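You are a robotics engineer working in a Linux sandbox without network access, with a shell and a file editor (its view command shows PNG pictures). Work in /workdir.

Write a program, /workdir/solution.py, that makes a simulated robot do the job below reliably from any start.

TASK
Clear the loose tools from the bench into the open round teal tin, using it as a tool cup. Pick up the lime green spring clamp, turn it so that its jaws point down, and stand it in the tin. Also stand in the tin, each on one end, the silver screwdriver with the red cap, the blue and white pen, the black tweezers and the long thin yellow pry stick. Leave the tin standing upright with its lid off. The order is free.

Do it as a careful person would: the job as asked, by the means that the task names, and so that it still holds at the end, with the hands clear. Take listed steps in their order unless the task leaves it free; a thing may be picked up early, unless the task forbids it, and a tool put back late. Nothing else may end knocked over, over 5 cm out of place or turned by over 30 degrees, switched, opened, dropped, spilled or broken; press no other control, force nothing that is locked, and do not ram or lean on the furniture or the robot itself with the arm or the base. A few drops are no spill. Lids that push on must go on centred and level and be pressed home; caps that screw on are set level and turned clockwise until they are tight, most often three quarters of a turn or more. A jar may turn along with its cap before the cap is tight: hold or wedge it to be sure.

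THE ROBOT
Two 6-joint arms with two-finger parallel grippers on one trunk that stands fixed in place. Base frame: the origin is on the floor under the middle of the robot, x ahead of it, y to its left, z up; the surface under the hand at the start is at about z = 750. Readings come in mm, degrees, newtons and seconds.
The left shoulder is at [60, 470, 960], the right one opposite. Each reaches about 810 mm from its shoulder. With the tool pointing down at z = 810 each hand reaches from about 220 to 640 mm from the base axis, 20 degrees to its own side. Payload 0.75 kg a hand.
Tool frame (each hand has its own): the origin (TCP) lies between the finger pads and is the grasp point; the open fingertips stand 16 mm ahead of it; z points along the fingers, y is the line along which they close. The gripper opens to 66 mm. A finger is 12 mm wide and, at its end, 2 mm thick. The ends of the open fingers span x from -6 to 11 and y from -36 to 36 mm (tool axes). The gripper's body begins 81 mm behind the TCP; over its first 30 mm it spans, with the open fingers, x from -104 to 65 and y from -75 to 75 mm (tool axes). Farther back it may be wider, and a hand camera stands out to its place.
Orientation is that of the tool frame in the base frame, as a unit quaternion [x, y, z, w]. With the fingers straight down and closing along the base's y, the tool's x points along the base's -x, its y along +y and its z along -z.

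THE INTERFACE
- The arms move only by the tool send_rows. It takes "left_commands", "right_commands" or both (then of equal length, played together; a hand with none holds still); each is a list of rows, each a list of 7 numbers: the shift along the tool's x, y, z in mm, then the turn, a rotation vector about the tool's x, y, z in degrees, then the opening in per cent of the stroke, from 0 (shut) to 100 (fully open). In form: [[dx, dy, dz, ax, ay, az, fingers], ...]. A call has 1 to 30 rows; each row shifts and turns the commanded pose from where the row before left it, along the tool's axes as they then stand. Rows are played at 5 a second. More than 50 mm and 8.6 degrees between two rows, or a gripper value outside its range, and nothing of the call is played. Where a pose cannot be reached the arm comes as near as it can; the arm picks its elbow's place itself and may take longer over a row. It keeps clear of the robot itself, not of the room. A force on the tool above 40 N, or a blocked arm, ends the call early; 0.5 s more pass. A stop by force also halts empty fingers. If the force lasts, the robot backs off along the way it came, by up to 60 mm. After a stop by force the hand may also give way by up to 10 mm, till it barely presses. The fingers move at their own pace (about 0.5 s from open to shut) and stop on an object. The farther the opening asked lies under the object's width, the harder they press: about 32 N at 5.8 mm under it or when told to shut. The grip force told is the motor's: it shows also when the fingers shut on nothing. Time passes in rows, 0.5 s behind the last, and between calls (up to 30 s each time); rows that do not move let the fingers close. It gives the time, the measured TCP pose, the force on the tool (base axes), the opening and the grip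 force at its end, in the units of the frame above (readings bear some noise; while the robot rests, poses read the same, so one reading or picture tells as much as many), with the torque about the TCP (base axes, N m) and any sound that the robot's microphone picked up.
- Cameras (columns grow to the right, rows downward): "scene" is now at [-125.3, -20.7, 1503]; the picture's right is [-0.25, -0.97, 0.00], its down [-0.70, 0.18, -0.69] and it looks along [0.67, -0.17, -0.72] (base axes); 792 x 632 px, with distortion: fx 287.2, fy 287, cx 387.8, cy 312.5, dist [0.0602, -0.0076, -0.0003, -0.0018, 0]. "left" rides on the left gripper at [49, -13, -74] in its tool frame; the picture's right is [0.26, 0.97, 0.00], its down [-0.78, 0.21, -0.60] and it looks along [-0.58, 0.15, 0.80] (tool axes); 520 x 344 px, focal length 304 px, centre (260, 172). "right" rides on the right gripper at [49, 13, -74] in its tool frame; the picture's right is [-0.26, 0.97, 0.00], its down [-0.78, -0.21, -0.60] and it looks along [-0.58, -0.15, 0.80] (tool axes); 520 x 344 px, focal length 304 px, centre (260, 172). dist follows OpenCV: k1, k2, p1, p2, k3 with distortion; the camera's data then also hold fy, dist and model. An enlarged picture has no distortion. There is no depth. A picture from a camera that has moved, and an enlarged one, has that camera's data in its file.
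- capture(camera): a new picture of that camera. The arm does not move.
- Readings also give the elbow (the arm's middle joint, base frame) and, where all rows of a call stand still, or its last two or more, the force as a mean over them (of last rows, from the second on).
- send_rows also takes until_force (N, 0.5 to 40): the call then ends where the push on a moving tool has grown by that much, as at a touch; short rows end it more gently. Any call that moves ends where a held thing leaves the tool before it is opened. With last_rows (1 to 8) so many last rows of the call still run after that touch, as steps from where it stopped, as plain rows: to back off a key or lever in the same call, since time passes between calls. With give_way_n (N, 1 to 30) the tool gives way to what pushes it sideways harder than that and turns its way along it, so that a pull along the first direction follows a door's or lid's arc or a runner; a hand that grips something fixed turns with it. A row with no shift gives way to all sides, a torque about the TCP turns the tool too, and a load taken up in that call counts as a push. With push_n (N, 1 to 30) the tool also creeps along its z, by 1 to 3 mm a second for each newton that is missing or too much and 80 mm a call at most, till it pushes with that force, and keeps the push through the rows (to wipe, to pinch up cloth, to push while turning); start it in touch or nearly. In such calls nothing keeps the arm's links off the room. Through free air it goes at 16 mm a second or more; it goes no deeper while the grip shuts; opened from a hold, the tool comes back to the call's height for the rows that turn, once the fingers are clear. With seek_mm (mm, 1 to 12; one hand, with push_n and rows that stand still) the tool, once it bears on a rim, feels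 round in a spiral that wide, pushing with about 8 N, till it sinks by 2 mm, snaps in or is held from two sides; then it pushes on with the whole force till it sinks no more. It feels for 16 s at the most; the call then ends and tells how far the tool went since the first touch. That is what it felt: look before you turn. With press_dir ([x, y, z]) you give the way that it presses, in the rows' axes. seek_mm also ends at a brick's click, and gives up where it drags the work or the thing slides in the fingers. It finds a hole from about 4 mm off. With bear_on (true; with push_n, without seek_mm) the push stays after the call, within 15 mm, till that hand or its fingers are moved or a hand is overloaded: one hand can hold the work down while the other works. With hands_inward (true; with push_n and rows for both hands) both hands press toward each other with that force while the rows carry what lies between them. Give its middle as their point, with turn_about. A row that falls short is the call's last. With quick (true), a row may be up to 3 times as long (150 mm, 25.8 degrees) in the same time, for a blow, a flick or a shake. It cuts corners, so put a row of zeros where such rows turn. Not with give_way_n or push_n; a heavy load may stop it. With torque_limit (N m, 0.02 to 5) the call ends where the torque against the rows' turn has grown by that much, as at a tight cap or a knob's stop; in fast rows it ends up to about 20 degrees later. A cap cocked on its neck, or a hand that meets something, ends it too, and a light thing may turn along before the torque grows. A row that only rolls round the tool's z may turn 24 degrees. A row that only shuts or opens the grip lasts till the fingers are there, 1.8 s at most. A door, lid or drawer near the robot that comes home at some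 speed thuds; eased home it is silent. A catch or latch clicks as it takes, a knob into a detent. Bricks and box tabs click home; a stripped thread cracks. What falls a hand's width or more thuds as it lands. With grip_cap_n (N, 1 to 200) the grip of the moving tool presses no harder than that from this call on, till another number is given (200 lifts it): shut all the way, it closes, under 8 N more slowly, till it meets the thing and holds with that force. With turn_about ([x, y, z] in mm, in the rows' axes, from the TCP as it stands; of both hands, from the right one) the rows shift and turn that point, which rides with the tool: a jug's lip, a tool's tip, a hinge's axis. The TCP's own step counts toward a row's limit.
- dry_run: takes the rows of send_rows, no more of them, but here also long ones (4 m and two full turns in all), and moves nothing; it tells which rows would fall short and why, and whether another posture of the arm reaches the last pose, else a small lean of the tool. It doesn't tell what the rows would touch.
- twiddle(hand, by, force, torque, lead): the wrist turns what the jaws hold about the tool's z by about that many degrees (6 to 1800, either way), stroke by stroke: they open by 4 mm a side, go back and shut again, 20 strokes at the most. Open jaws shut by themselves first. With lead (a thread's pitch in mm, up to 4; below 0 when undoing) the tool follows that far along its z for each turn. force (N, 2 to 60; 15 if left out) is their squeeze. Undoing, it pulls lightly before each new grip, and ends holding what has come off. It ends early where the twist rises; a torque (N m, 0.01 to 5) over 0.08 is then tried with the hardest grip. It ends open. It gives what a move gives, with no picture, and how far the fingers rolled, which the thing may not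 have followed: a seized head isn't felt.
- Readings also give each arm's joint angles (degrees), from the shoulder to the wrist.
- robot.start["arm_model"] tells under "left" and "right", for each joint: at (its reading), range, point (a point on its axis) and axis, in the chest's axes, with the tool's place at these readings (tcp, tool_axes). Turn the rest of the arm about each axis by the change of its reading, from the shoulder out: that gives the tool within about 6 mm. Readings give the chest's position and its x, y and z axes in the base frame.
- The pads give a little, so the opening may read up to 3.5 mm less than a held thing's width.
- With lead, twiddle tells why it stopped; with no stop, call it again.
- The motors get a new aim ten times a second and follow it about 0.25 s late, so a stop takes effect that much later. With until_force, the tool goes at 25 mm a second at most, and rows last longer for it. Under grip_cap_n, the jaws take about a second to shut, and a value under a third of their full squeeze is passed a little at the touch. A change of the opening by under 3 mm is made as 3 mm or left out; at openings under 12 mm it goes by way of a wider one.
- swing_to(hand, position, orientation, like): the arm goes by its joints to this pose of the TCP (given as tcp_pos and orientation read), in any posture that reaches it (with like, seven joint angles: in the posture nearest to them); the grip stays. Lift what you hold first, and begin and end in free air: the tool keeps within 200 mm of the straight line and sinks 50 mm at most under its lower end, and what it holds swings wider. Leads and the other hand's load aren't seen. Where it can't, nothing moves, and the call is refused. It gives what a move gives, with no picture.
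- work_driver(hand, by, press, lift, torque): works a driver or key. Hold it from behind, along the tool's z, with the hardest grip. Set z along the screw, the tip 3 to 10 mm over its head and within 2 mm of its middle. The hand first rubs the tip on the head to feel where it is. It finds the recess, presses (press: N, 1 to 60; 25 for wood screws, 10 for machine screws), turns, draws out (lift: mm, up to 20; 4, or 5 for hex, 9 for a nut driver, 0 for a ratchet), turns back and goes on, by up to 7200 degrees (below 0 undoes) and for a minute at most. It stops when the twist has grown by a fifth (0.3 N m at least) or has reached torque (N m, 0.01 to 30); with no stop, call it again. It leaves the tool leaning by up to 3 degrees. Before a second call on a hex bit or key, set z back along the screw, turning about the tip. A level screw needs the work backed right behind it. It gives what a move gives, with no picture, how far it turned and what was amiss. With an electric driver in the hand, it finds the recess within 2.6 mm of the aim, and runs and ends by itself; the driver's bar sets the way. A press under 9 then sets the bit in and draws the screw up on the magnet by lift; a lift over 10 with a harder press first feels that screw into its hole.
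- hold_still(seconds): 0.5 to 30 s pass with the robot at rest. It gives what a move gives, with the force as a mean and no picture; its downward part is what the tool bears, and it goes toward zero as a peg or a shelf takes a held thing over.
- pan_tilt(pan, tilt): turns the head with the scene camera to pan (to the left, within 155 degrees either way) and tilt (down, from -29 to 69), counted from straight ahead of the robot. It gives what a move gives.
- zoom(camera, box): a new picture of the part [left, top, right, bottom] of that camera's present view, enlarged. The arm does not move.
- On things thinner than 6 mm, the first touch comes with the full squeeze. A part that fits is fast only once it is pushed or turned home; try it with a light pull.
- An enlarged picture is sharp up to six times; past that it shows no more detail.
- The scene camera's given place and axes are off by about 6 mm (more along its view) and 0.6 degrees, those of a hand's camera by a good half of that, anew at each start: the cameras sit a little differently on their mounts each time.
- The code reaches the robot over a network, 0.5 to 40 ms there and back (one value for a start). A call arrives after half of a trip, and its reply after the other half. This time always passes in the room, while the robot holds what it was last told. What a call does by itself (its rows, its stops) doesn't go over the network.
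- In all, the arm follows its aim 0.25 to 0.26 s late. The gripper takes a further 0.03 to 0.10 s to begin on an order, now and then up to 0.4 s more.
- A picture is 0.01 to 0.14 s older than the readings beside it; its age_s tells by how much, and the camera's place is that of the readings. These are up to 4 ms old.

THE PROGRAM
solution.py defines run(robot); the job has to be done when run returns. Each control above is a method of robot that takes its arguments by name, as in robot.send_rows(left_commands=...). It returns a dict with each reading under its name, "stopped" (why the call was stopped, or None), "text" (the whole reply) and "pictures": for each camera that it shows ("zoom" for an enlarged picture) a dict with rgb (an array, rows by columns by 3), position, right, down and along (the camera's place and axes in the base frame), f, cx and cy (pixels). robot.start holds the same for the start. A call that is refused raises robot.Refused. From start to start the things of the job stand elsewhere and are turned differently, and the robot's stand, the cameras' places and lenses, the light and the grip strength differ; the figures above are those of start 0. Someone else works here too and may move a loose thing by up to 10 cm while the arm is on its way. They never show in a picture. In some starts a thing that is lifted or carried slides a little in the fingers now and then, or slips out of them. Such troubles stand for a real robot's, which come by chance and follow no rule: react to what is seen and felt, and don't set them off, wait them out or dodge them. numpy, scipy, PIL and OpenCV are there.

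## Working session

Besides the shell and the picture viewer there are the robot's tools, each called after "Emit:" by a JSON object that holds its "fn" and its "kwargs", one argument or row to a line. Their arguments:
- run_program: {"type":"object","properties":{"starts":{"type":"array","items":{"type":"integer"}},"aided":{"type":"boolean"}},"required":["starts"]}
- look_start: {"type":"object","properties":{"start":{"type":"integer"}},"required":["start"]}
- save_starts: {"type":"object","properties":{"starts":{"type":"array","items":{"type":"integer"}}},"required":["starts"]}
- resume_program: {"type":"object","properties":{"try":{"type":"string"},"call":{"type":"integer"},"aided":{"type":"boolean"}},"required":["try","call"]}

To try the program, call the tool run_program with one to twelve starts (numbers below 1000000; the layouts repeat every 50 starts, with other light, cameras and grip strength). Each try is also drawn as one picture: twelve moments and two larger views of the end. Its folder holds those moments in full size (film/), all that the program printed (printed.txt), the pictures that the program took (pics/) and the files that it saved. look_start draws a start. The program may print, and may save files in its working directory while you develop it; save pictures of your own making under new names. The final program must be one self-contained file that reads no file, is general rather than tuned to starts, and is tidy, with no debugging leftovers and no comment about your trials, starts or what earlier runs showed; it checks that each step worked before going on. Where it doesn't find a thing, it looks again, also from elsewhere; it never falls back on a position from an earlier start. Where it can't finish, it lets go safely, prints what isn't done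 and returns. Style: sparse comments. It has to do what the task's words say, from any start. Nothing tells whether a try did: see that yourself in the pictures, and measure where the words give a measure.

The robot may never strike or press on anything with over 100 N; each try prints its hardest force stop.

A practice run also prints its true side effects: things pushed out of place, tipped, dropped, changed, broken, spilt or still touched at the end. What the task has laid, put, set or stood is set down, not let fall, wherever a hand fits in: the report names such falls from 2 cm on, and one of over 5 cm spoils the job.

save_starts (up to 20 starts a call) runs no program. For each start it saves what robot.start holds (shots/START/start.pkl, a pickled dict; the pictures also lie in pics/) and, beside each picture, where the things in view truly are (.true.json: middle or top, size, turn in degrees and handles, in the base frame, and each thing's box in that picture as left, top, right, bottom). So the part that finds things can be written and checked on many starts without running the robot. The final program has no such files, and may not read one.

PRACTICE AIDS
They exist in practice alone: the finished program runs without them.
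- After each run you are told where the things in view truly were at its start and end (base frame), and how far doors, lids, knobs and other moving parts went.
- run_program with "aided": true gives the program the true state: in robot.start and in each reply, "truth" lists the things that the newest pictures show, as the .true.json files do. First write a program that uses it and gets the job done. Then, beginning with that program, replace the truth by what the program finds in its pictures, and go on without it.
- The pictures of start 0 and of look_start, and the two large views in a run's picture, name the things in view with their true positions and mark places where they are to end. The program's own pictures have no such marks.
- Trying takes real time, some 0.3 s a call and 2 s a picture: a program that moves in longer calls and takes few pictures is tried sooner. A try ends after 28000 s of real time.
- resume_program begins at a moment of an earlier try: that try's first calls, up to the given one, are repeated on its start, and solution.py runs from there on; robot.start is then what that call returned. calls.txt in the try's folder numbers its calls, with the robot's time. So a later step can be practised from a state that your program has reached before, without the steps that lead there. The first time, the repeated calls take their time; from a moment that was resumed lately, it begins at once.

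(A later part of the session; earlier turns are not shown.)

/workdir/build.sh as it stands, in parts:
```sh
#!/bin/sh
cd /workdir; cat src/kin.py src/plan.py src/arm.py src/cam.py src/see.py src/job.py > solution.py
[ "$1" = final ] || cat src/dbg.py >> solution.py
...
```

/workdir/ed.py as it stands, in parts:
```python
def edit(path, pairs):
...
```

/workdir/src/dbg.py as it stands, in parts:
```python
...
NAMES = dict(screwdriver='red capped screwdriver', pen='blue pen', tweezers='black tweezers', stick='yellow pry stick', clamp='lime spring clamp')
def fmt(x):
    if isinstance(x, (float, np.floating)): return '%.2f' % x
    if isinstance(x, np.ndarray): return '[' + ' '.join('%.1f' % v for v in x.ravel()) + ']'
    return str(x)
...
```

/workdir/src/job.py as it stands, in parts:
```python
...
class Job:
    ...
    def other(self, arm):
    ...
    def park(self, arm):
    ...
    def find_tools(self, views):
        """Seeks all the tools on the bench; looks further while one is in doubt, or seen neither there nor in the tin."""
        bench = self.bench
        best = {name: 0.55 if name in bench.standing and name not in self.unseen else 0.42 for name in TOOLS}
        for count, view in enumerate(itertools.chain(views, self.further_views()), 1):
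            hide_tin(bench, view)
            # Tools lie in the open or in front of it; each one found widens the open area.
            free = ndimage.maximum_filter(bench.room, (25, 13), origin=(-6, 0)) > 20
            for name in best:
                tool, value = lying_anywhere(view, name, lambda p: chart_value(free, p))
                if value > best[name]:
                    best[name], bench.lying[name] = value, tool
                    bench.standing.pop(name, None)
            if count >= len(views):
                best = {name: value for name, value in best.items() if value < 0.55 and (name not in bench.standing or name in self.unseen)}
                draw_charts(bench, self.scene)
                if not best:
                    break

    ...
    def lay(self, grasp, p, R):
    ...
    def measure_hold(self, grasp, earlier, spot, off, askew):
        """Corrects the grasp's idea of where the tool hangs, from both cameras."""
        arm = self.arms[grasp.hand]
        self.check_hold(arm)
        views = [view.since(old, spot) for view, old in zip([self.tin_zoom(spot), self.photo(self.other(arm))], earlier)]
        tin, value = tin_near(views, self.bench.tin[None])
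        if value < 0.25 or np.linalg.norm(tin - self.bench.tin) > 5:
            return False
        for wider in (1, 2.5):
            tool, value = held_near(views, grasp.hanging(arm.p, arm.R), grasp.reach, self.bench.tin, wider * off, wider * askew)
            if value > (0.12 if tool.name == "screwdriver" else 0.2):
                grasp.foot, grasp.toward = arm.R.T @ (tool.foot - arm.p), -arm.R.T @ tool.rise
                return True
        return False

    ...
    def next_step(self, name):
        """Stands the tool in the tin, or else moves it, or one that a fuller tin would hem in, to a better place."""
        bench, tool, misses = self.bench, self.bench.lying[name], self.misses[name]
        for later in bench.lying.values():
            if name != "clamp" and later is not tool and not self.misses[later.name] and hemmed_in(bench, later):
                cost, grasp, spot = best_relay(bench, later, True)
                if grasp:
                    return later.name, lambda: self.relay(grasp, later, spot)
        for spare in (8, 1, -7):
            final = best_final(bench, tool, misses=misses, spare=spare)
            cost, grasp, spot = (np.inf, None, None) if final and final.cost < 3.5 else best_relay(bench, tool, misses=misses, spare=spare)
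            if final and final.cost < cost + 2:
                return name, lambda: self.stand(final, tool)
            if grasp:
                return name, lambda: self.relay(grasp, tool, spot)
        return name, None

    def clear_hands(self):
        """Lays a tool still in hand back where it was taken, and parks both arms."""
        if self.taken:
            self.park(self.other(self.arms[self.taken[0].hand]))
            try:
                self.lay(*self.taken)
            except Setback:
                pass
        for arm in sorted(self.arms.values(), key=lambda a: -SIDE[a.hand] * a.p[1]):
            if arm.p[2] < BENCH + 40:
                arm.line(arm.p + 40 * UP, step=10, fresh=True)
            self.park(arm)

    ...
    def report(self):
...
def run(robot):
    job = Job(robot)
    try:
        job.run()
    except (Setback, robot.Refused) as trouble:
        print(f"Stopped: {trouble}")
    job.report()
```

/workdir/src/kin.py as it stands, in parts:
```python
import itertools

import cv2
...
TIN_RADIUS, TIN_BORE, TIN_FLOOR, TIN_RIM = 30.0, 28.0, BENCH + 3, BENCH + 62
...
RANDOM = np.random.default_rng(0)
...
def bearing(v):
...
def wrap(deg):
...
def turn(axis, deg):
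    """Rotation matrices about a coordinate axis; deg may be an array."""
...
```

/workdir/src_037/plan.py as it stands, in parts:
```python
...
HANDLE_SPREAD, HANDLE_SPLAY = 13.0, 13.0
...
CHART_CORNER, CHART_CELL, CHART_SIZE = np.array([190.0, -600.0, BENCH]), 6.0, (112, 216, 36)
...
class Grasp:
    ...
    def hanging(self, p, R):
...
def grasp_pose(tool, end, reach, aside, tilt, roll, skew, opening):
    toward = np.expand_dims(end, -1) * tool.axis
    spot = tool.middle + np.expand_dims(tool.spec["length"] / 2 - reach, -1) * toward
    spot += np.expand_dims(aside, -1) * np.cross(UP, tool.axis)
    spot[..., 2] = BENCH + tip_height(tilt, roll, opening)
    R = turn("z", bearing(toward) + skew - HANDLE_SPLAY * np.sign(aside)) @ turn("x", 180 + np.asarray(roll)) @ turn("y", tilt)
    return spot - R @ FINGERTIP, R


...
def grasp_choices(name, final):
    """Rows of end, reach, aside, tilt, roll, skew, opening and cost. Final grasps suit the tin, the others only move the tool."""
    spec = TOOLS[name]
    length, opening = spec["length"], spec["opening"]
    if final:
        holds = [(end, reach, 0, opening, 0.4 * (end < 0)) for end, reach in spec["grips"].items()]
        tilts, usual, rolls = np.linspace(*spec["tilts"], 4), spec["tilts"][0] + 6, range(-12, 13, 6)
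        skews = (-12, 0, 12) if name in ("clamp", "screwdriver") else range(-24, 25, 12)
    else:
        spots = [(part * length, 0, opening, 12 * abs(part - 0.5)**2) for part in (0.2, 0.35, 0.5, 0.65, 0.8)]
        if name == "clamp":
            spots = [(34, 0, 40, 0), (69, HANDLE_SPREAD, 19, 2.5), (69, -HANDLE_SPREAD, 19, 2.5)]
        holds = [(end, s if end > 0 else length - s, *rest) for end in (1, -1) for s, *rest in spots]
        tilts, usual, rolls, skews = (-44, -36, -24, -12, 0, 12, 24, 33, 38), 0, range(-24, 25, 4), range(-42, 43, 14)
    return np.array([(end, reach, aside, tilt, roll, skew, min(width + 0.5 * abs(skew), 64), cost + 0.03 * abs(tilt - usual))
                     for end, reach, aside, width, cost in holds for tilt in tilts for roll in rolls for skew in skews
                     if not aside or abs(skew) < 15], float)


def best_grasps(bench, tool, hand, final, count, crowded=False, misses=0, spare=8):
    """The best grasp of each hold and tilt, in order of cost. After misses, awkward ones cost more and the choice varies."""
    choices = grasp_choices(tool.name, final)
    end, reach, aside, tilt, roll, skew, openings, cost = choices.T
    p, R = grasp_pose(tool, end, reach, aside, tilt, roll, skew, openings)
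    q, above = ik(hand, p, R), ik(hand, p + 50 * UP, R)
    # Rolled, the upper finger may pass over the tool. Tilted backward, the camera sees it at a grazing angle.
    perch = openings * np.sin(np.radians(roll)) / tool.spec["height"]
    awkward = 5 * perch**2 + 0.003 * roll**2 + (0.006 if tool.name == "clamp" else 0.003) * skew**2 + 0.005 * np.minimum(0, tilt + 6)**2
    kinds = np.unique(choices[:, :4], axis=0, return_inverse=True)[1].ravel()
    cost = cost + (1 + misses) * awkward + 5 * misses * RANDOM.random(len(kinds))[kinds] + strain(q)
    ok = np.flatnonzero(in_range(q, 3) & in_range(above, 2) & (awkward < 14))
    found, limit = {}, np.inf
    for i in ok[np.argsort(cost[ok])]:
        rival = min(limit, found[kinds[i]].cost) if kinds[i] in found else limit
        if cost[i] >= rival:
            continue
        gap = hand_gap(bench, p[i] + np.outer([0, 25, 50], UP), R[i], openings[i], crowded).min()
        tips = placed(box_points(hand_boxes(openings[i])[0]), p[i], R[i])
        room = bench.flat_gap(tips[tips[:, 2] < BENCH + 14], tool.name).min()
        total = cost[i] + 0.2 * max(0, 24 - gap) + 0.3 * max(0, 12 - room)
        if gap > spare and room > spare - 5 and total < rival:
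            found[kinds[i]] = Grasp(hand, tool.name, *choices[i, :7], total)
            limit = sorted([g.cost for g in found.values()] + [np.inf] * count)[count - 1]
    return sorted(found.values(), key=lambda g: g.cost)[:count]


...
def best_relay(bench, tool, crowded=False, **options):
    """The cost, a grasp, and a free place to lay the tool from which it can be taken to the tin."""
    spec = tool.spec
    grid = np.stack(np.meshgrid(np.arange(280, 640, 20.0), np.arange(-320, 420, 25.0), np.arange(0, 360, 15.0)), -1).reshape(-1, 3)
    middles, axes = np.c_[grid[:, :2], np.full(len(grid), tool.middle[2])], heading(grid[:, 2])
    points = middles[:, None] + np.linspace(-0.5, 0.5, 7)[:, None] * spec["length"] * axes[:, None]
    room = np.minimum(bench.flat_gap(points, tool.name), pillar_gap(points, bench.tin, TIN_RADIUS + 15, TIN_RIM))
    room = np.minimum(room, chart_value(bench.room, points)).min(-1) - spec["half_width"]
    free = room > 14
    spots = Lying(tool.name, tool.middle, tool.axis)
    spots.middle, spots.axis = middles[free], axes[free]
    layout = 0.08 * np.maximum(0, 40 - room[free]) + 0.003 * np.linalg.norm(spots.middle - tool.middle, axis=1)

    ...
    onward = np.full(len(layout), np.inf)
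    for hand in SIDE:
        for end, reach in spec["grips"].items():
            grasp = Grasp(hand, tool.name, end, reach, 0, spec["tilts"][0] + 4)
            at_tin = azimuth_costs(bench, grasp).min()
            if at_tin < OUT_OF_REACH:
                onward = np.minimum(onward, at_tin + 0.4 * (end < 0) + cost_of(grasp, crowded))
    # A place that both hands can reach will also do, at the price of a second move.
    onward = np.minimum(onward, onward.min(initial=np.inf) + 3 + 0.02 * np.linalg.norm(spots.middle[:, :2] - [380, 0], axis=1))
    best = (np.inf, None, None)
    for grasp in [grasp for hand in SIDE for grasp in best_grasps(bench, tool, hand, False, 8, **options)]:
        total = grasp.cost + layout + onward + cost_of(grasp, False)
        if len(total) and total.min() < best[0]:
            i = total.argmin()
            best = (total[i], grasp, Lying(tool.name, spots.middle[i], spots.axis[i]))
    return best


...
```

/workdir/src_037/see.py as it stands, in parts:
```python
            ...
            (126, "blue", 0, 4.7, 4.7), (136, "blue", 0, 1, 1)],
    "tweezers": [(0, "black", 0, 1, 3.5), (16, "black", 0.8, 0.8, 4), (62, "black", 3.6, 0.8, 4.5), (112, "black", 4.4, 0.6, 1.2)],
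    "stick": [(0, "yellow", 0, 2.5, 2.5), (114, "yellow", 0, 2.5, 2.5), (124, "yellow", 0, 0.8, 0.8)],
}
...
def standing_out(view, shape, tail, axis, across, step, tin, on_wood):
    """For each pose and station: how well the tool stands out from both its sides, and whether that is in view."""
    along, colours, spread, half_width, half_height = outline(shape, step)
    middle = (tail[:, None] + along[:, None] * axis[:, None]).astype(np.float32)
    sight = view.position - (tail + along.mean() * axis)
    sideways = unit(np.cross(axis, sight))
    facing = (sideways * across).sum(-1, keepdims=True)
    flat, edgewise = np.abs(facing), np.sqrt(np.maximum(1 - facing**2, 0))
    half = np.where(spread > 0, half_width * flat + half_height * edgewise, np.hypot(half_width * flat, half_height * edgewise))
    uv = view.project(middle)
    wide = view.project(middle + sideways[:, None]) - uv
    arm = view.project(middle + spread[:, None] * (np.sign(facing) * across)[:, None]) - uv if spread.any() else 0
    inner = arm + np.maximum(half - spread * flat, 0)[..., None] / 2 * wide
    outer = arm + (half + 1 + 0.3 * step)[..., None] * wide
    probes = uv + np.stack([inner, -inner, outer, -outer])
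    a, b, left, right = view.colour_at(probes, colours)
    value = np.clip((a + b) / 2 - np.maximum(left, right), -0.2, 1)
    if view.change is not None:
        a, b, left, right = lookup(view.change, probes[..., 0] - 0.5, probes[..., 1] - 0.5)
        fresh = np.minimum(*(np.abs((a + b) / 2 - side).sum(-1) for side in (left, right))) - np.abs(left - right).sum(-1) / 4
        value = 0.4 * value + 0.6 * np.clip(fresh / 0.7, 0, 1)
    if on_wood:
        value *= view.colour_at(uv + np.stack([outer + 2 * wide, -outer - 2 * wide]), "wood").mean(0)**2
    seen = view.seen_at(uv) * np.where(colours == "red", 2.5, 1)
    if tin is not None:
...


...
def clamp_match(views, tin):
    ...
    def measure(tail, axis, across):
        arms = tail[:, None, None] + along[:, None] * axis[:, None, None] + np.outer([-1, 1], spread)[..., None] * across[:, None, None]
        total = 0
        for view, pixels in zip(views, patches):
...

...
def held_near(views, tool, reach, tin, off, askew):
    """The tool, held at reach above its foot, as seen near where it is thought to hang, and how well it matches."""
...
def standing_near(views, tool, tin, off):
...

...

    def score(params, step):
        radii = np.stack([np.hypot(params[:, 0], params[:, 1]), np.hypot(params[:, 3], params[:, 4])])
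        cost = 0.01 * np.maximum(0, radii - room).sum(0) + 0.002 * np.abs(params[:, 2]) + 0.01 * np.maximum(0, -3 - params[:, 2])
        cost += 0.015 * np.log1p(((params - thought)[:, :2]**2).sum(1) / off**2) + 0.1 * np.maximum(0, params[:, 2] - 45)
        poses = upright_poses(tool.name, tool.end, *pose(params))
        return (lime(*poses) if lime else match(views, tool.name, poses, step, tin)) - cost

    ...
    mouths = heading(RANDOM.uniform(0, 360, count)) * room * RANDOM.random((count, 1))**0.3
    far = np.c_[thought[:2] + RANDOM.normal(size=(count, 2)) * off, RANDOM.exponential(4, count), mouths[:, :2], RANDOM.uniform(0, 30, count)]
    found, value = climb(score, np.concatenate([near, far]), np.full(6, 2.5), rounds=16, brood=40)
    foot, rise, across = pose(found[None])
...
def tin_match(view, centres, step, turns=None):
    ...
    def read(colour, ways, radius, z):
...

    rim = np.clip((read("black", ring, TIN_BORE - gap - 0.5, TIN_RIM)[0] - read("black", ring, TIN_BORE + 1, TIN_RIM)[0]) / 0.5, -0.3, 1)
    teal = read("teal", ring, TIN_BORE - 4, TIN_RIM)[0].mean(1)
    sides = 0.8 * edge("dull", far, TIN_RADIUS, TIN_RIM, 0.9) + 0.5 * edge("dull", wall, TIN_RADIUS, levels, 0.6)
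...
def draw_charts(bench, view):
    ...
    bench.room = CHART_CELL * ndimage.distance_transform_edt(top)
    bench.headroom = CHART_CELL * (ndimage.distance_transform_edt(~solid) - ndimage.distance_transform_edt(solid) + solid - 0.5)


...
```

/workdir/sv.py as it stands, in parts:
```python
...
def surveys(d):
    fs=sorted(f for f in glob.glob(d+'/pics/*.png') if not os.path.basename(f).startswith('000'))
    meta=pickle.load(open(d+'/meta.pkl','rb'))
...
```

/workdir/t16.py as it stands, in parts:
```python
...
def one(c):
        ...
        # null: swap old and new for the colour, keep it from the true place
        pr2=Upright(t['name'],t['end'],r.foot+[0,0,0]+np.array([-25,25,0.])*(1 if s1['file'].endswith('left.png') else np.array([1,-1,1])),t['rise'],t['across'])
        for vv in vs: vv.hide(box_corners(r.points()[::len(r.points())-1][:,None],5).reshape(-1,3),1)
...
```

```bash
cd /workdir && PYTHONPATH=. python - <<'EOF'
from ed import edit
edit('src/plan.py', [
('''    """Rows of end, reach, aside, tilt, roll, skew, opening and cost. Final grasps suit the tin, the others only move the tool."""''',
 '''    """Rows of end, reach, aside, tilt, roll, skew, opening and cost.
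    Final grasps suit the tin, the others only move the tool."""'''),
('''    awkward = 5 * perch**2 + 0.003 * roll**2 + (0.006 if tool.name == "clamp" else 0.003) * skew**2 + 0.005 * np.minimum(0, tilt + 6)**2
''','''    awkward = 5 * perch**2 + 0.003 * roll**2 + 0.005 * np.minimum(0, tilt + 6)**2
    awkward += (0.006 if tool.name == "clamp" else 0.003) * skew**2
'''),
('''    grid = np.stack(np.meshgrid(np.arange(280, 640, 20.0), np.arange(-320, 420, 25.0), np.arange(0, 360, 15.0)), -1).reshape(-1, 3)
''','''    xs, ys, angles = np.arange(280, 640, 20.0), np.arange(-320, 420, 25.0), np.arange(0, 360, 15.0)
    grid = np.stack(np.meshgrid(xs, ys, angles), -1).reshape(-1, 3)
'''),
('''    onward = np.minimum(onward, onward.min(initial=np.inf) + 3 + 0.02 * np.linalg.norm(spots.middle[:, :2] - [380, 0], axis=1))
''','''    second_move = 3 + 0.02 * np.linalg.norm(spots.middle[:, :2] - [380, 0], axis=1)
    onward = np.minimum(onward, onward.min(initial=np.inf) + second_move)
'''),
('''    R = turn("z", bearing(toward) + skew - HANDLE_SPLAY * np.sign(aside)) @ turn("x", 180 + np.asarray(roll)) @ turn("y", tilt)
''','''    yaw = bearing(toward) + skew - HANDLE_SPLAY * np.sign(aside)
    R = turn("z", yaw) @ turn("x", 180 + np.asarray(roll)) @ turn("y", tilt)
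'''),
])
edit('src/see.py', [
('''(62, "black", 3.6, 0.8, 4.5), (112, "black", 4.4, 0.6, 1.2)],''', '''(62, "black", 3.6, 0.8, 4.5),
                 (112, "black", 4.4, 0.6, 1.2)],'''),
('''    half = np.where(spread > 0, half_width * flat + half_height * edgewise, np.hypot(half_width * flat, half_height * edgewise))
''','''    sizes = half_width * flat, half_height * edgewise
    half = np.where(spread > 0, np.add(*sizes), np.hypot(*sizes))
'''),
('''        arms = tail[:, None, None] + along[:, None] * axis[:, None, None] + np.outer([-1, 1], spread)[..., None] * across[:, None, None]
''','''        spine = tail[:, None, None] + along[:, None] * axis[:, None, None]
        arms = spine + np.outer([-1, 1], spread)[..., None] * across[:, None, None]
'''),
('''        cost = 0.01 * np.maximum(0, radii - room).sum(0) + 0.002 * np.abs(params[:, 2]) + 0.01 * np.maximum(0, -3 - params[:, 2])
        cost += 0.015 * np.log1p(((params - thought)[:, :2]**2).sum(1) / off**2) + 0.1 * np.maximum(0, params[:, 2] - 45)
''','''        height, slid = params[:, 2], (params - thought)[:, :2]
        cost = 0.01 * np.maximum(0, radii - room).sum(0) + 0.015 * np.log1p((slid**2).sum(1) / off**2)
        cost += 0.002 * np.abs(height) + 0.01 * np.maximum(0, -3 - height) + 0.1 * np.maximum(0, height - 45)
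'''),
('''    far = np.c_[thought[:2] + RANDOM.normal(size=(count, 2)) * off, RANDOM.exponential(4, count), mouths[:, :2], RANDOM.uniform(0, 30, count)]
''','''    feet = np.c_[thought[:2] + RANDOM.normal(size=(count, 2)) * off, RANDOM.exponential(4, count)]
    far = np.c_[feet, mouths[:, :2], RANDOM.uniform(0, 30, count)]
'''),
('''    rim = np.clip((read("black", ring, TIN_BORE - gap - 0.5, TIN_RIM)[0] - read("black", ring, TIN_BORE + 1, TIN_RIM)[0]) / 0.5, -0.3, 1)
''','''    hollow, lip = (read("black", ring, radius, TIN_RIM)[0] for radius in (TIN_BORE - gap - 0.5, TIN_BORE + 1))
    rim = np.clip((hollow - lip) / 0.5, -0.3, 1)
'''),
('''    bench.headroom = CHART_CELL * (ndimage.distance_transform_edt(~solid) - ndimage.distance_transform_edt(solid) + solid - 0.5)
''','''    outside, inside = ndimage.distance_transform_edt(~solid), ndimage.distance_transform_edt(solid)
    bench.headroom = CHART_CELL * (outside - inside + solid - 0.5)
'''),
])
edit('src/job.py', [
('''                best = {name: value for name, value in best.items() if value < 0.55 and (name not in bench.standing or name in self.unseen)}
''','''                in_tin = set(bench.standing) - self.unseen
                best = {name: value for name, value in best.items() if value < 0.55 and name not in in_tin}
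'''),
('''        for wider in (1, 2.5):
            tool, value = held_near(views, grasp.hanging(arm.p, arm.R), grasp.reach, self.bench.tin, wider * off, wider * askew)
''','''        thought = grasp.hanging(arm.p, arm.R)
        for wider in (1, 2.5):
            tool, value = held_near(views, thought, grasp.reach, self.bench.tin, wider * off, wider * askew)
'''),
('''            cost, grasp, spot = (np.inf, None, None) if final and final.cost < 3.5 else best_relay(bench, tool, misses=misses, spare=spare)
            if final and final.cost < cost + 2:
''','''            easy = final and final.cost < 3.5
            cost, grasp, spot = (np.inf, None, None) if easy else best_relay(bench, tool, misses=misses, spare=spare)
            if final and final.cost < cost + 2:
'''),
('''        if self.taken:
            self.park(self.other(self.arms[self.taken[0].hand]))
            try:
                self.lay(*self.taken)
            except Setback:
                pass
''','''        if self.taken:
            self.park(self.other(self.arms[self.taken[0].hand]))
            with contextlib.suppress(Setback):
                self.lay(*self.taken)
'''),
('''        print(f"Stopped: {trouble}")
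    job.report()''','''        print(f"Stopped: {trouble}")
        with contextlib.suppress(Setback, robot.Refused):
            job.clear_hands()
    job.report()'''),
])
edit('src/kin.py', [("import itertools\n", '"""Stands the clamp, tweezers, pry stick, screwdriver and pen in the teal tin."""\nimport contextlib\nimport itertools\n')])
EOF
./build.sh final; awk 'length>126' solution.py; python -m pyflakes solution.py; wc solution.py; grep -n "#" solution.py | grep -v -- "-----"; grep -n "open(\|truth\|pickle\|log(" solution.py
```

```text
 1525  9674 75298 solution.py
10:# Lengths are in mm and angles in degrees, in the base frame unless noted.
138:# The head of a tool is its jaws or its point. "grips" gives, for head down (1) and tail down (-1), how far
139:# above the lower end it is held. They go in by length and are held high, so that the hand stays above the rest.
140:# The screwdriver is held by its cap, which could otherwise hook over an opened finger.
332:    # Rolled, the upper finger may pass over the tool. Tilted backward, the camera sees it at a grazing angle.
461:    # A place that both hands can reach will also do, at the price of a second move.
531:        # Away from its ends a way must be well clear, however tight the ends are.
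798:# Stretches of each tool from its tail to its head: where the stretch ends, its colour, and there
799:# how far its two arms lie from the middle, their half width and their half height.
1126:    # The turn of the camera about its three axes, and its place: round the tin in height, and along its view.
1249:            # Tools lie in the open or in front of it; each one found widens the open area.
1301:        # Closing in two stages centres the tool, and lets the fingertips settle on the bench beside it.
1424:                # The clamp is so short that the fingers would reach the rim if it were pressed to the floor.
1450:        # A rising finger could lift the screwdriver out again by its cap.
711:        self.logs = np.log(balanced(rgb, np.median(casts or [np.zeros(3)], 0)) + 10)
724:        logs = np.log(rgb[v, u] + 10)
python3.13: No module named pyflakes
```

```bash
cd /workdir && python - <<'EOF'
import ast,re,builtins,symtable
src=open('solution.py').read(); tree=ast.parse(src)
top={n.name for n in tree.body if isinstance(n,(ast.FunctionDef,ast.ClassDef))}
for n in tree.body:
    if isinstance(n,ast.Assign):
        for t in n.targets:
            top|={x.id for x in ast.walk(t) if isinstance(x,ast.Name)}
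    if isinstance(n,(ast.Import,ast.ImportFrom)): top|={a.asname or a.name for a in n.names}
for name in sorted(top):
    if len(re.findall(r'\b'+name+r'\b',src))<2: print('unused',name)
for c in tree.body:
    if isinstance(c,ast.ClassDef):
        for m in c.body:
            if isinstance(m,ast.FunctionDef) and not m.name.startswith('__') and not re.search(r'\.'+m.name+r'\b',src): print('unused method',c.name,m.name)
for a in set(re.findall(r'self\.(\w+)',src)):
    if len(re.findall(r'\b'+a+r'\b',src))<2: print('unused attr',a)
def walk(t,path=''):
    for s in t.get_symbols():
        if s.is_global() and s.get_name() not in top and not hasattr(builtins,s.get_name()): print('undefined',path,s.get_name())
    for c in t.get_children(): walk(c,path+'/'+c.get_name())
walk(symtable.symtable(src,'s','exec'))
for f in ast.walk(tree):
    if isinstance(f,ast.FunctionDef):
        st={x.id for x in ast.walk(f) if isinstance(x,ast.Name) and isinstance(x.ctx,ast.Store)}|{a.arg for a in f.args.args}
        ld={x.id for x in ast.walk(f) if isinstance(x,ast.Name) and isinstance(x.ctx,ast.Load)}
        u=st-ld-{'_','self'}
        if u: print('unused local',f.name,u)
EOF
cp solution.py final_039.py
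```

```text
unused wrap
undefined  x
undefined  y
undefined /Bench/top self
unused local score {'step'}
```

Emit:
{"fn": "run_program", "kwargs": {
  "starts": [202,207,213,224]
}}

```text
start 202: the program ran to its end; ended at 508 s after 444 calls; force stops 0; side effects: none; picture: runs/039_start202/film.png
truly, at the start (base frame, mm): lime spring clamp middle [543.0, -166.0, 755.0], turned 56.0 degrees; teal tin top [533.0, 45.0, 754.0], turned -128.0 degrees; red capped screwdriver middle [416.0, 32.0, 755.0], turned -27.0 degrees; blue pen middle [391.0, -76.0, 755.0], turned 63.0 degrees; black tweezers middle [406.0, 161.0, 754.0], turned 55.0 degrees; yellow pry stick middle [551.0, 170.0, 752.0], turned -84.0 degrees; black tweezers leg middle [410.0, 158.0, 754.0], turned to -0.0 degrees (shut 0.0, open 4.0); teal tin middle [533.0, 45.0, 781.0], turned -128.0 degrees; red capped screwdriver swivel middle [474.0, 3.0, 755.0], turned to -0.0 degrees (shut 0.0, open 360.0); teal tin lid middle [550.0, 280.0, 755.0], turned -90.0 degrees; heat dial middle [653.0, 64.0, 779.0], turned to 0.0 degrees (shut 0.0, open 180.0); heating plate switch middle [663.0, 210.0, 782.0], turned to -9.0 degrees (shut -9.0, open 9.0); clamp arm middle [556.0, -175.0, 755.0], turned to -0.0 degrees (shut 0.0, open 28.0); shielded earpiece speaker middle [647.0, 280.0, 754.0], turned -88.0 degrees; clear mixed flex bag middle [673.0, 282.0, 754.0]; slim earpiece speaker middle [675.0, 281.0, 753.0], turned -91.0 degrees
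truly, at the end (base frame, mm): lime spring clamp middle [526.0, 58.0, 793.0], turned 58.0 degrees; teal tin top [532.0, 44.0, 754.0], turned -128.0 degrees; red capped screwdriver middle [516.0, 49.0, 804.0], turned 117.0 degrees; blue pen middle [551.0, 32.0, 819.0], turned -162.0 degrees; black tweezers middle [542.0, 41.0, 798.0], turned -180.0 degrees; yellow pry stick middle [549.0, 37.0, 804.0], turned -177.0 degrees; small glue cap middle [425.0, 579.0, 751.0], turned -90.0 degrees; squeezed glue tube middle [498.0, 544.0, 757.0], turned -90.0 degrees; pink pick middle [592.0, 570.0, 761.0], turned -28.0 degrees; right white box middle [592.0, 581.0, 778.0], turned -93.0 degrees; large foam tray middle [521.0, 698.0, 761.0], turned -95.0 degrees; white tablet frame middle [511.0, 703.0, 753.0], turned -96.0 degrees; removed phone display middle [624.0, 619.0, 807.0], turned -128.0 degrees; purple pick case middle [612.0, 558.0, 758.0], turned -93.0 degrees; teal tin lid middle [550.0, 280.0, 755.0], turned -90.0 degrees; blue test board middle [623.0, 444.0, 757.0], turned -45.0 degrees
truly, parts that move: black tweezers leg turns from 0 (shut) to 4 (open) degrees: -0 at the start, -0 to 3.9 on the way, -0 at the end; red capped screwdriver swivel turns from 0 (shut) to 360 (open) degrees: -0 at the start, -9.1 to 61.3 on the way, 61.3 at the end; heat dial turns from 0 (shut) to 180 (open) degrees: 0 at the start, 0 to 0 on the way, 0 at the end; heating plate switch turns from -9 (shut) to 9 (open) degrees: -9 at the start, -9 to -9 on the way, -9 at the end; clamp arm turns from 0 (shut) to 28 (open) degrees: -0 at the start, -0 to 28 on the way, -0 at the end; curing button slides from 0 (shut) to 2 (open) mm: -0 at the start, -0 to -0 on the way, -0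 at the end; test button slides from 0 (shut) to 2 (open) mm: -0 at the start, -0 to -0 on the way, -0 at the end; cleaner start button slides from 0 (shut) to 2 (open) mm: -0 at the start, -0 to -0 on the way, -0 at the end

start 207: the program ran to its end; ended at 512 s after 425 calls; force stops 0; side effects: none; picture: runs/039_start207/film.png
truly, at the start (base frame, mm): lime spring clamp middle [525.0, -204.0, 755.0], turned -127.0 degrees; teal tin top [575.0, 180.0, 754.0], turned -75.0 degrees; red capped screwdriver middle [419.0, 81.0, 755.0], turned 141.0 degrees; blue pen middle [482.0, -84.0, 755.0], turned -57.0 degrees; black tweezers middle [368.0, 215.0, 754.0], turned -113.0 degrees; yellow pry stick middle [444.0, 320.0, 752.0], turned 102.0 degrees; black tweezers leg middle [364.0, 217.0, 754.0], turned to -0.0 degrees (shut 0.0, open 4.0); red capped screwdriver swivel middle [368.0, 122.0, 755.0], turned to -0.0 degrees (shut 0.0, open 360.0); clamp arm middle [512.0, -195.0, 755.0], turned to -0.0 degrees (shut 0.0, open 28.0); teal tin lid middle [550.0, 330.0, 755.0], turned -90.0 degrees; teal tin middle [575.0, 180.0, 781.0], turned -75.0 degrees; glue brush middle [620.0, -112.0, 754.0], turned -90.0 degrees; test button middle [645.0, -25.0, 773.0], slid to -0.0 (shut 0.0, open 2.0); heating plate switch middle [663.0, 260.0, 782.0], turned to -9.0 degrees (shut -9.0, open 9.0); shielded earpiece speaker middle [647.0, 330.0, 754.0], turned -88.0 degrees; logic board middle [635.0, -210.0, 751.0], turned -86.0 degrees
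truly, at the end (base frame, mm): lime spring clamp middle [586.0, 177.0, 792.0], turned -59.0 degrees; teal tin top [573.0, 180.0, 754.0], turned -74.0 degrees; red capped screwdriver middle [559.0, 189.0, 803.0], turned 106.0 degrees; blue pen middle [585.0, 198.0, 816.0], turned -178.0 degrees; black tweezers middle [582.0, 183.0, 802.0], turned -173.0 degrees; yellow pry stick middle [586.0, 193.0, 804.0], turned 9.0 degrees; squeezed glue tube middle [498.0, 594.0, 757.0], turned -90.0 degrees; teal tin lid middle [550.0, 330.0, 755.0], turned -90.0 degrees; red capped screwdriver swivel middle [548.0, 225.0, 856.0], turned to -37.7 degrees (shut 0.0, open 360.0); pink pick middle [592.0, 620.0, 761.0], turned -28.0 degrees; right white box middle [592.0, 632.0, 778.0], turned -93.0 degrees; blue test board middle [623.0, 494.0, 757.0], turned -44.0 degrees; white film scrap middle [521.0, 740.0, 763.0], turned -60.0 degrees; curing button middle [670.0, -490.0, 813.0], slid to -0.0 (shut 0.0, open 2.0); large foam tray middle [521.0, 749.0, 761.0], turned -95.0 degrees; removed phone display middle [624.0, 669.0, 807.0], turned -128.0 degrees
truly, parts that move: black tweezers leg turns from 0 (shut) to 4 (open) degrees: -0 at the start, -0 to 3.9 on the way, -0 at the end; red capped screwdriver swivel turns from 0 (shut) to 360 (open) degrees: -0 at the start, -37.7 to 1.1 on the way, -37.7 at the end; clamp arm turns from 0 (shut) to 28 (open) degrees: -0 at the start, -0 to 28 on the way, -0 at the end; test button slides from 0 (shut) to 2 (open) mm: -0 at the start, -0 to -0 on the way, -0 at the end; heating plate switch turns from -9 (shut) to 9 (open) degrees: -9 at the start, -9 to -9 on the way, -9 at the end; curing button slides from 0 (shut) to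 2 (open) mm: -0 at the start, -0 to -0 on the way, -0 at the end; cleaner start button slides from 0 (shut) to 2 (open) mm: -0 at the start, -0 to -0 on the way, -0 at the end; heat dial turns from 0 (shut) to 180 (open) degrees: 0 at the start, 0 to 0 on the way, 0 at the end

start 213: the program ran to its end; ended at 565 s after 480 calls; force stops 0; side effects: none; picture: runs/039_start213/film.png
truly, at the start (base frame, mm): lime spring clamp middle [509.0, -127.0, 755.0], turned -11.0 degrees; red capped screwdriver middle [330.0, 20.0, 755.0], turned 84.0 degrees; blue pen middle [402.0, -76.0, 755.0], turned 165.0 degrees; black tweezers middle [464.0, 169.0, 754.0], turned -163.0 degrees; yellow pry stick middle [343.0, 339.0, 752.0], turned -16.0 degrees; black tweezers leg middle [463.0, 173.0, 754.0], turned to -0.0 degrees (shut 0.0, open 4.0); teal tin lid middle [500.0, 330.0, 755.0], turned -90.0 degrees; teal tin middle [413.0, 84.0, 781.0], turned 123.0 degrees; heating plate switch middle [613.0, 260.0, 782.0], turned to -9.0 degrees (shut -9.0, open 9.0); heat dial middle [603.0, 114.0, 779.0], turned to 0.0 degrees (shut 0.0, open 180.0); shielded earpiece speaker middle [597.0, 330.0, 754.0], turned -88.0 degrees; clear mixed flex bag middle [623.0, 332.0, 754.0]; slim earpiece speaker middle [625.0, 331.0, 753.0], turned -91.0 degrees; curing button middle [620.0, -490.0, 813.0], slid to -0.0 (shut 0.0, open 2.0); heating plate middle [685.0, 180.0, 784.0], turned -90.0 degrees; charging port middle [646.0, 332.0, 754.0], turned 91.0 degrees
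truly, at the end (base frame, mm): lime spring clamp middle [401.0, 91.0, 791.0], turned 84.0 degrees; red capped screwdriver middle [426.0, 84.0, 809.0], turned 85.0 degrees; blue pen middle [388.0, 89.0, 817.0], turned 108.0 degrees; black tweezers middle [407.0, 87.0, 802.0], turned -69.0 degrees; yellow pry stick middle [394.0, 89.0, 804.0], turned 119.0 degrees; squeezed glue tube middle [448.0, 594.0, 757.0], turned -90.0 degrees; teal tin lid middle [500.0, 330.0, 755.0], turned -90.0 degrees; pink pick middle [542.0, 620.0, 761.0], turned -28.0 degrees; right white box middle [542.0, 631.0, 778.0], turned -93.0 degrees; blue test board middle [573.0, 494.0, 757.0], turned -45.0 degrees; curing button middle [620.0, -490.0, 813.0], slid to -0.0 (shut 0.0, open 2.0); removed phone display middle [574.0, 669.0, 807.0], turned -128.0 degrees; white film scrap middle [472.0, 740.0, 763.0], turned -60.0 degrees; large foam tray middle [471.0, 748.0, 761.0], turned -95.0 degrees; white film scrap middle [496.0, 739.0, 763.0], turned -62.0 degrees; glue pot lid middle [588.0, -353.0, 766.0], turned -90.0 degrees
truly, parts that move: black tweezers leg turns from 0 (shut) to 4 (open) degrees: -0 at the start, -0 to 3.9 on the way, -0 at the end; heating plate switch turns from -9 (shut) to 9 (open) degrees: -9 at the start, -9 to -9 on the way, -9 at the end; heat dial turns from 0 (shut) to 180 (open) degrees: 0 at the start, 0 to 0 on the way, 0 at the end; curing button slides from 0 (shut) to 2 (open) mm: -0 at the start, -0 to -0 on the way, -0 at the end; clamp arm turns from 0 (shut) to 28 (open) degrees: -0 at the start, -0 to 28 on the way, -0 at the end; test button slides from 0 (shut) to 2 (open) mm: -0 at the start, -0 to -0 on the way, -0 at the end; cleaner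 start button slides from 0 (shut) to 2 (open) mm: -0 at the start, -0 to -0 on the way, -0 at the end; cleaner lid turns from 0 (shut) to 105 (open) degrees: -0 at the start, -0 to -0 on the way, -0 at the end

start 224: the program ran to its end; ended at 567 s after 473 calls; force stops 1, the hardest at 40 N; side effects: none; picture: runs/039_start224/film.png
truly, at the start (base frame, mm): lime spring clamp middle [410.0, -140.0, 755.0], turned -78.0 degrees; teal tin top [514.0, 189.0, 754.0], turned -5.0 degrees; red capped screwdriver middle [338.0, 26.0, 755.0], turned -81.0 degrees; blue pen middle [395.0, -224.0, 755.0], turned -177.0 degrees; black tweezers middle [338.0, 241.0, 754.0], turned -86.0 degrees; yellow pry stick middle [376.0, 272.0, 752.0], turned -95.0 degrees; red capped screwdriver swivel middle [348.0, -38.0, 755.0], turned to -0.0 degrees (shut 0.0, open 360.0); clamp arm middle [395.0, -144.0, 755.0], turned to -0.0 degrees (shut 0.0, open 28.0); black tweezers leg middle [334.0, 241.0, 754.0], turned to -0.0 degrees (shut 0.0, open 4.0); teal tin middle [514.0, 189.0, 781.0], turned -5.0 degrees; teal tin lid middle [500.0, 330.0, 755.0], turned -90.0 degrees; glue brush middle [570.0, -112.0, 754.0], turned -90.0 degrees; test button middle [595.0, -25.0, 773.0], slid to -0.0 (shut 0.0, open 2.0); heating plate switch middle [613.0, 260.0, 782.0], turned to -9.0 degrees (shut -9.0, open 9.0); heat dial middle [603.0, 114.0, 779.0], turned to 0.0 degrees (shut 0.0, open 180.0); logic board middle [585.0, -210.0, 751.0], turned -86.0 degrees
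truly, at the end (base frame, mm): lime spring clamp middle [527.0, 181.0, 792.0], turned -63.0 degrees; teal tin top [515.0, 189.0, 754.0], turned -5.0 degrees; red capped screwdriver middle [526.0, 203.0, 805.0], turned -4.0 degrees; blue pen middle [500.0, 204.0, 811.0], turned -85.0 degrees; black tweezers middle [525.0, 188.0, 798.0], turned 179.0 degrees; yellow pry stick middle [530.0, 196.0, 803.0], turned -4.0 degrees; squeezed glue tube middle [448.0, 594.0, 757.0], turned -90.0 degrees; teal tin lid middle [500.0, 330.0, 755.0], turned -90.0 degrees; pink pick middle [542.0, 620.0, 761.0], turned -28.0 degrees; right white box middle [542.0, 631.0, 778.0], turned -93.0 degrees; blue test board middle [573.0, 494.0, 757.0], turned -45.0 degrees; curing button middle [620.0, -490.0, 813.0], slid to -0.0 (shut 0.0, open 2.0); removed phone display middle [574.0, 669.0, 807.0], turned -128.0 degrees; white film scrap middle [472.0, 740.0, 763.0], turned -60.0 degrees; glue pot lid middle [588.0, -353.0, 766.0], turned -90.0 degrees; large foam tray middle [471.0, 748.0, 761.0], turned -95.0 degrees
truly, parts that move: red capped screwdriver swivel turns from 0 (shut) to 360 (open) degrees: -0 at the start, -45.1 to 0.2 on the way, -41.4 at the end; clamp arm turns from 0 (shut) to 28 (open) degrees: -0 at the start, -0 to 28 on the way, -0 at the end; black tweezers leg turns from 0 (shut) to 4 (open) degrees: -0 at the start, -0 to 3.9 on the way, -0 at the end; test button slides from 0 (shut) to 2 (open) mm: -0 at the start, -0 to -0 on the way, -0 at the end; heating plate switch turns from -9 (shut) to 9 (open) degrees: -9 at the start, -9 to -9 on the way, -9 at the end; heat dial turns from 0 (shut) to 180 (open) degrees: 0 at the start, 0 to 0 on the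 way, 0 at the end; curing button slides from 0 (shut) to 2 (open) mm: -0 at the start, -0 to -0 on the way, -0 at the end; cleaner start button slides from 0 (shut) to 2 (open) mm: -0 at the start, -0 to -0 on the way, -0 at the end
```

```bash
cd /workdir && cmp solution.py final_039.py && echo same; ls runs/039_start213; ls runs/039_start213/film; for d in runs/039_*; do echo $d; cat $d/printed.txt; done; grep -n "wrap" src/*.py | grep -v "_old\|proto" | cut -c1-120; cat mont.py; ls runs/039_start213/pics | tail -8; grep -n -i "stop\|force" runs/039_start224/calls.txt | head
```

```text
same
calls.txt
film
film.png
pics
printed.txt
solution.py
00_0s.png
01_35s.png
02_63s.png
03_87s.png
04_126s.png
05_172s.png
06_227s.png
07_303s.png
08_388s.png
09_455s.png
10_521s.png
11_565s.png
runs/039_start202
runs/039_start207
runs/039_start213
runs/039_start224
src/dbg.py:45:        log('  near', r[1], (r[0].middle - tool.middle)[:2], float(wrap(bearing(r[0].axis) - bearing(tool.
src/kin.py:42:def wrap(deg):
import sys
from PIL import Image
out=sys.argv[1]; cols=int(sys.argv[2]); w=int(sys.argv[3]); fs=sys.argv[4:]
ims=[Image.open(f).convert('RGB') for f in fs]
ims=[i.resize((w,int(i.height*w/i.width)),Image.LANCZOS) for i in ims]
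h=max(i.height for i in ims)
W=Image.new('RGB',(cols*w,h*((len(ims)+cols-1)//cols)))
from PIL import ImageDraw
for k,i in enumerate(ims):
    ImageDraw.Draw(i).text((3,3),'/'.join(fs[k].split('/')[-3::2]),fill=(255,255,0))
    W.paste(i,((k%cols)*w,(k//cols)*h))
W.save(out)
518_right.json
518_right.png
522_scene.json
522_scene.png
523_zoom.json
523_zoom.png
524_zoom.json
524_zoom.png
```

View /workdir/runs/039_start213/film.png

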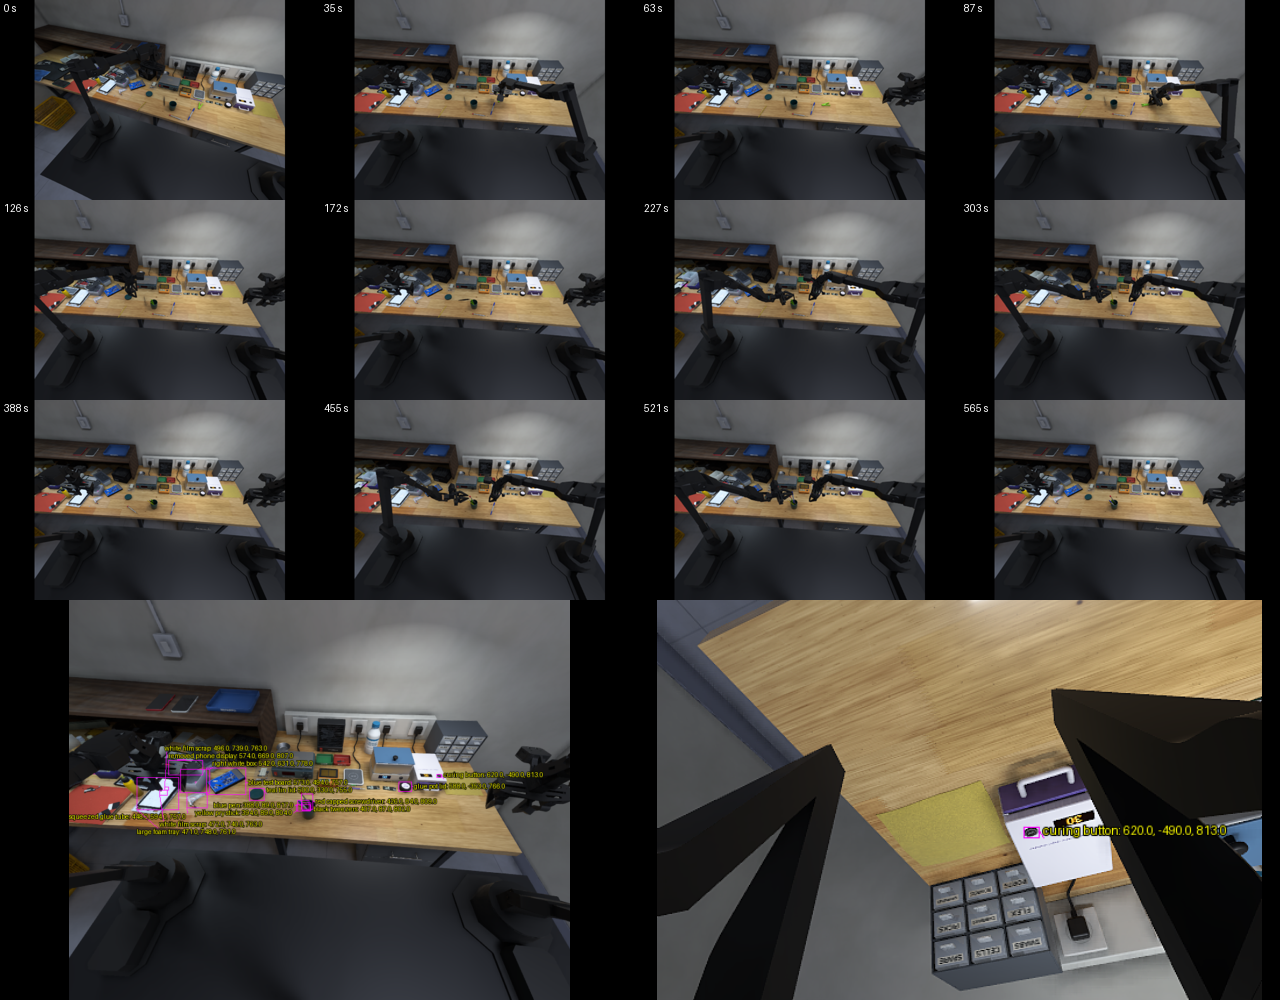

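```bash
cd /workdir && PYTHONPATH=. python - <<'EOF'
from ed import edit
edit('src/kin.py', [('''def wrap(deg):
    return (deg + 180) % 360 - 180


''','')])
edit('src/dbg.py', [("def fmt(x):", "def wrap(deg): return (deg + 180) % 360 - 180\ndef fmt(x):")])
EOF
./build.sh final; diff solution.py final_039.py; cp solution.py final_040.py
cat > fin.py <<'EOF'
"""End close-ups of final-build tries: the last tin zoom and the last hand picture -> v/a.png"""
import sys,glob,json,cv2,numpy as np
tiles=[]
for d in sys.argv[1:]:
    fs=sorted(glob.glob(d+'/pics/*.png'),key=lambda f:int(f.split('/')[-1].split('_')[0]))
    i=max(k for k,f in enumerate(fs) if f.endswith(('left.png','right.png')))
    j=max(k for k in range(i) if fs[k].endswith('zoom.png'))
    for f in (fs[j],fs[i]):
        a=cv2.imread(f); h,w=a.shape[:2]
        if 'zoom' in f: a=a[:, (w-h)//2:(w+h)//2]
        else: a=a[:, (w-h)//2:(w+h)//2][::-1,::-1]
        a=cv2.resize((255*(a/255.)**0.75).astype(np.uint8),(380,380),interpolation=cv2.INTER_AREA)
        cv2.putText(a,d.split('start')[1],(5,25),0,0.8,(0,255,255),2); tiles.append(a)
cols=4
while len(tiles)%cols: tiles.append(np.zeros_like(tiles[0]))
cv2.imwrite('v/a.png',np.vstack([np.hstack(tiles[i:i+cols]) for i in range(0,len(tiles),cols)]))
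EOF
python fin.py runs/039_*; head -5 runs/039_start224/calls.txt
```

```text
41a42,45
> def wrap(deg):
>     return (deg + 180) % 360 - 180
> 
> 
1 3.0 s send_rows
2 7.2 s send_rows
3 8.3 s pan_tilt
4 8.4 s capture
5 8.6 s zoom
```

View /workdir/v/a.png

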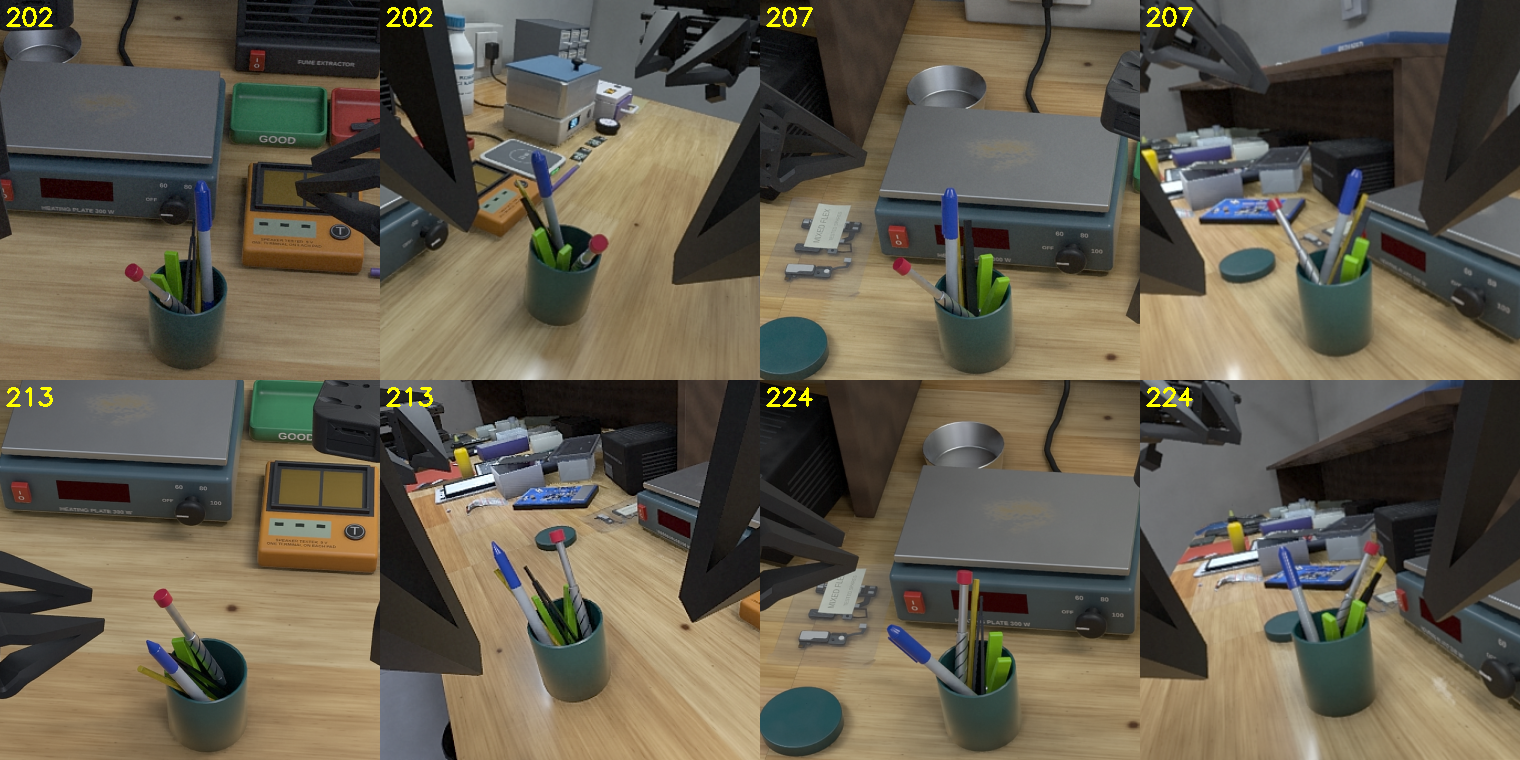

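```bash
cd /workdir && cmp solution.py final_040.py && echo same && python -m py_compile solution.py && tail -12 solution.py
```

```text
same
                print(f"In doubt: the last look did not confirm that the {name} stands in the tin.")


def run(robot):
    job = Job(robot)
    try:
        job.run()
    except (Setback, robot.Refused) as trouble:
        print(f"Stopped: {trouble}")
        with contextlib.suppress(Setback, robot.Refused):
            job.clear_hands()
    job.report()
```

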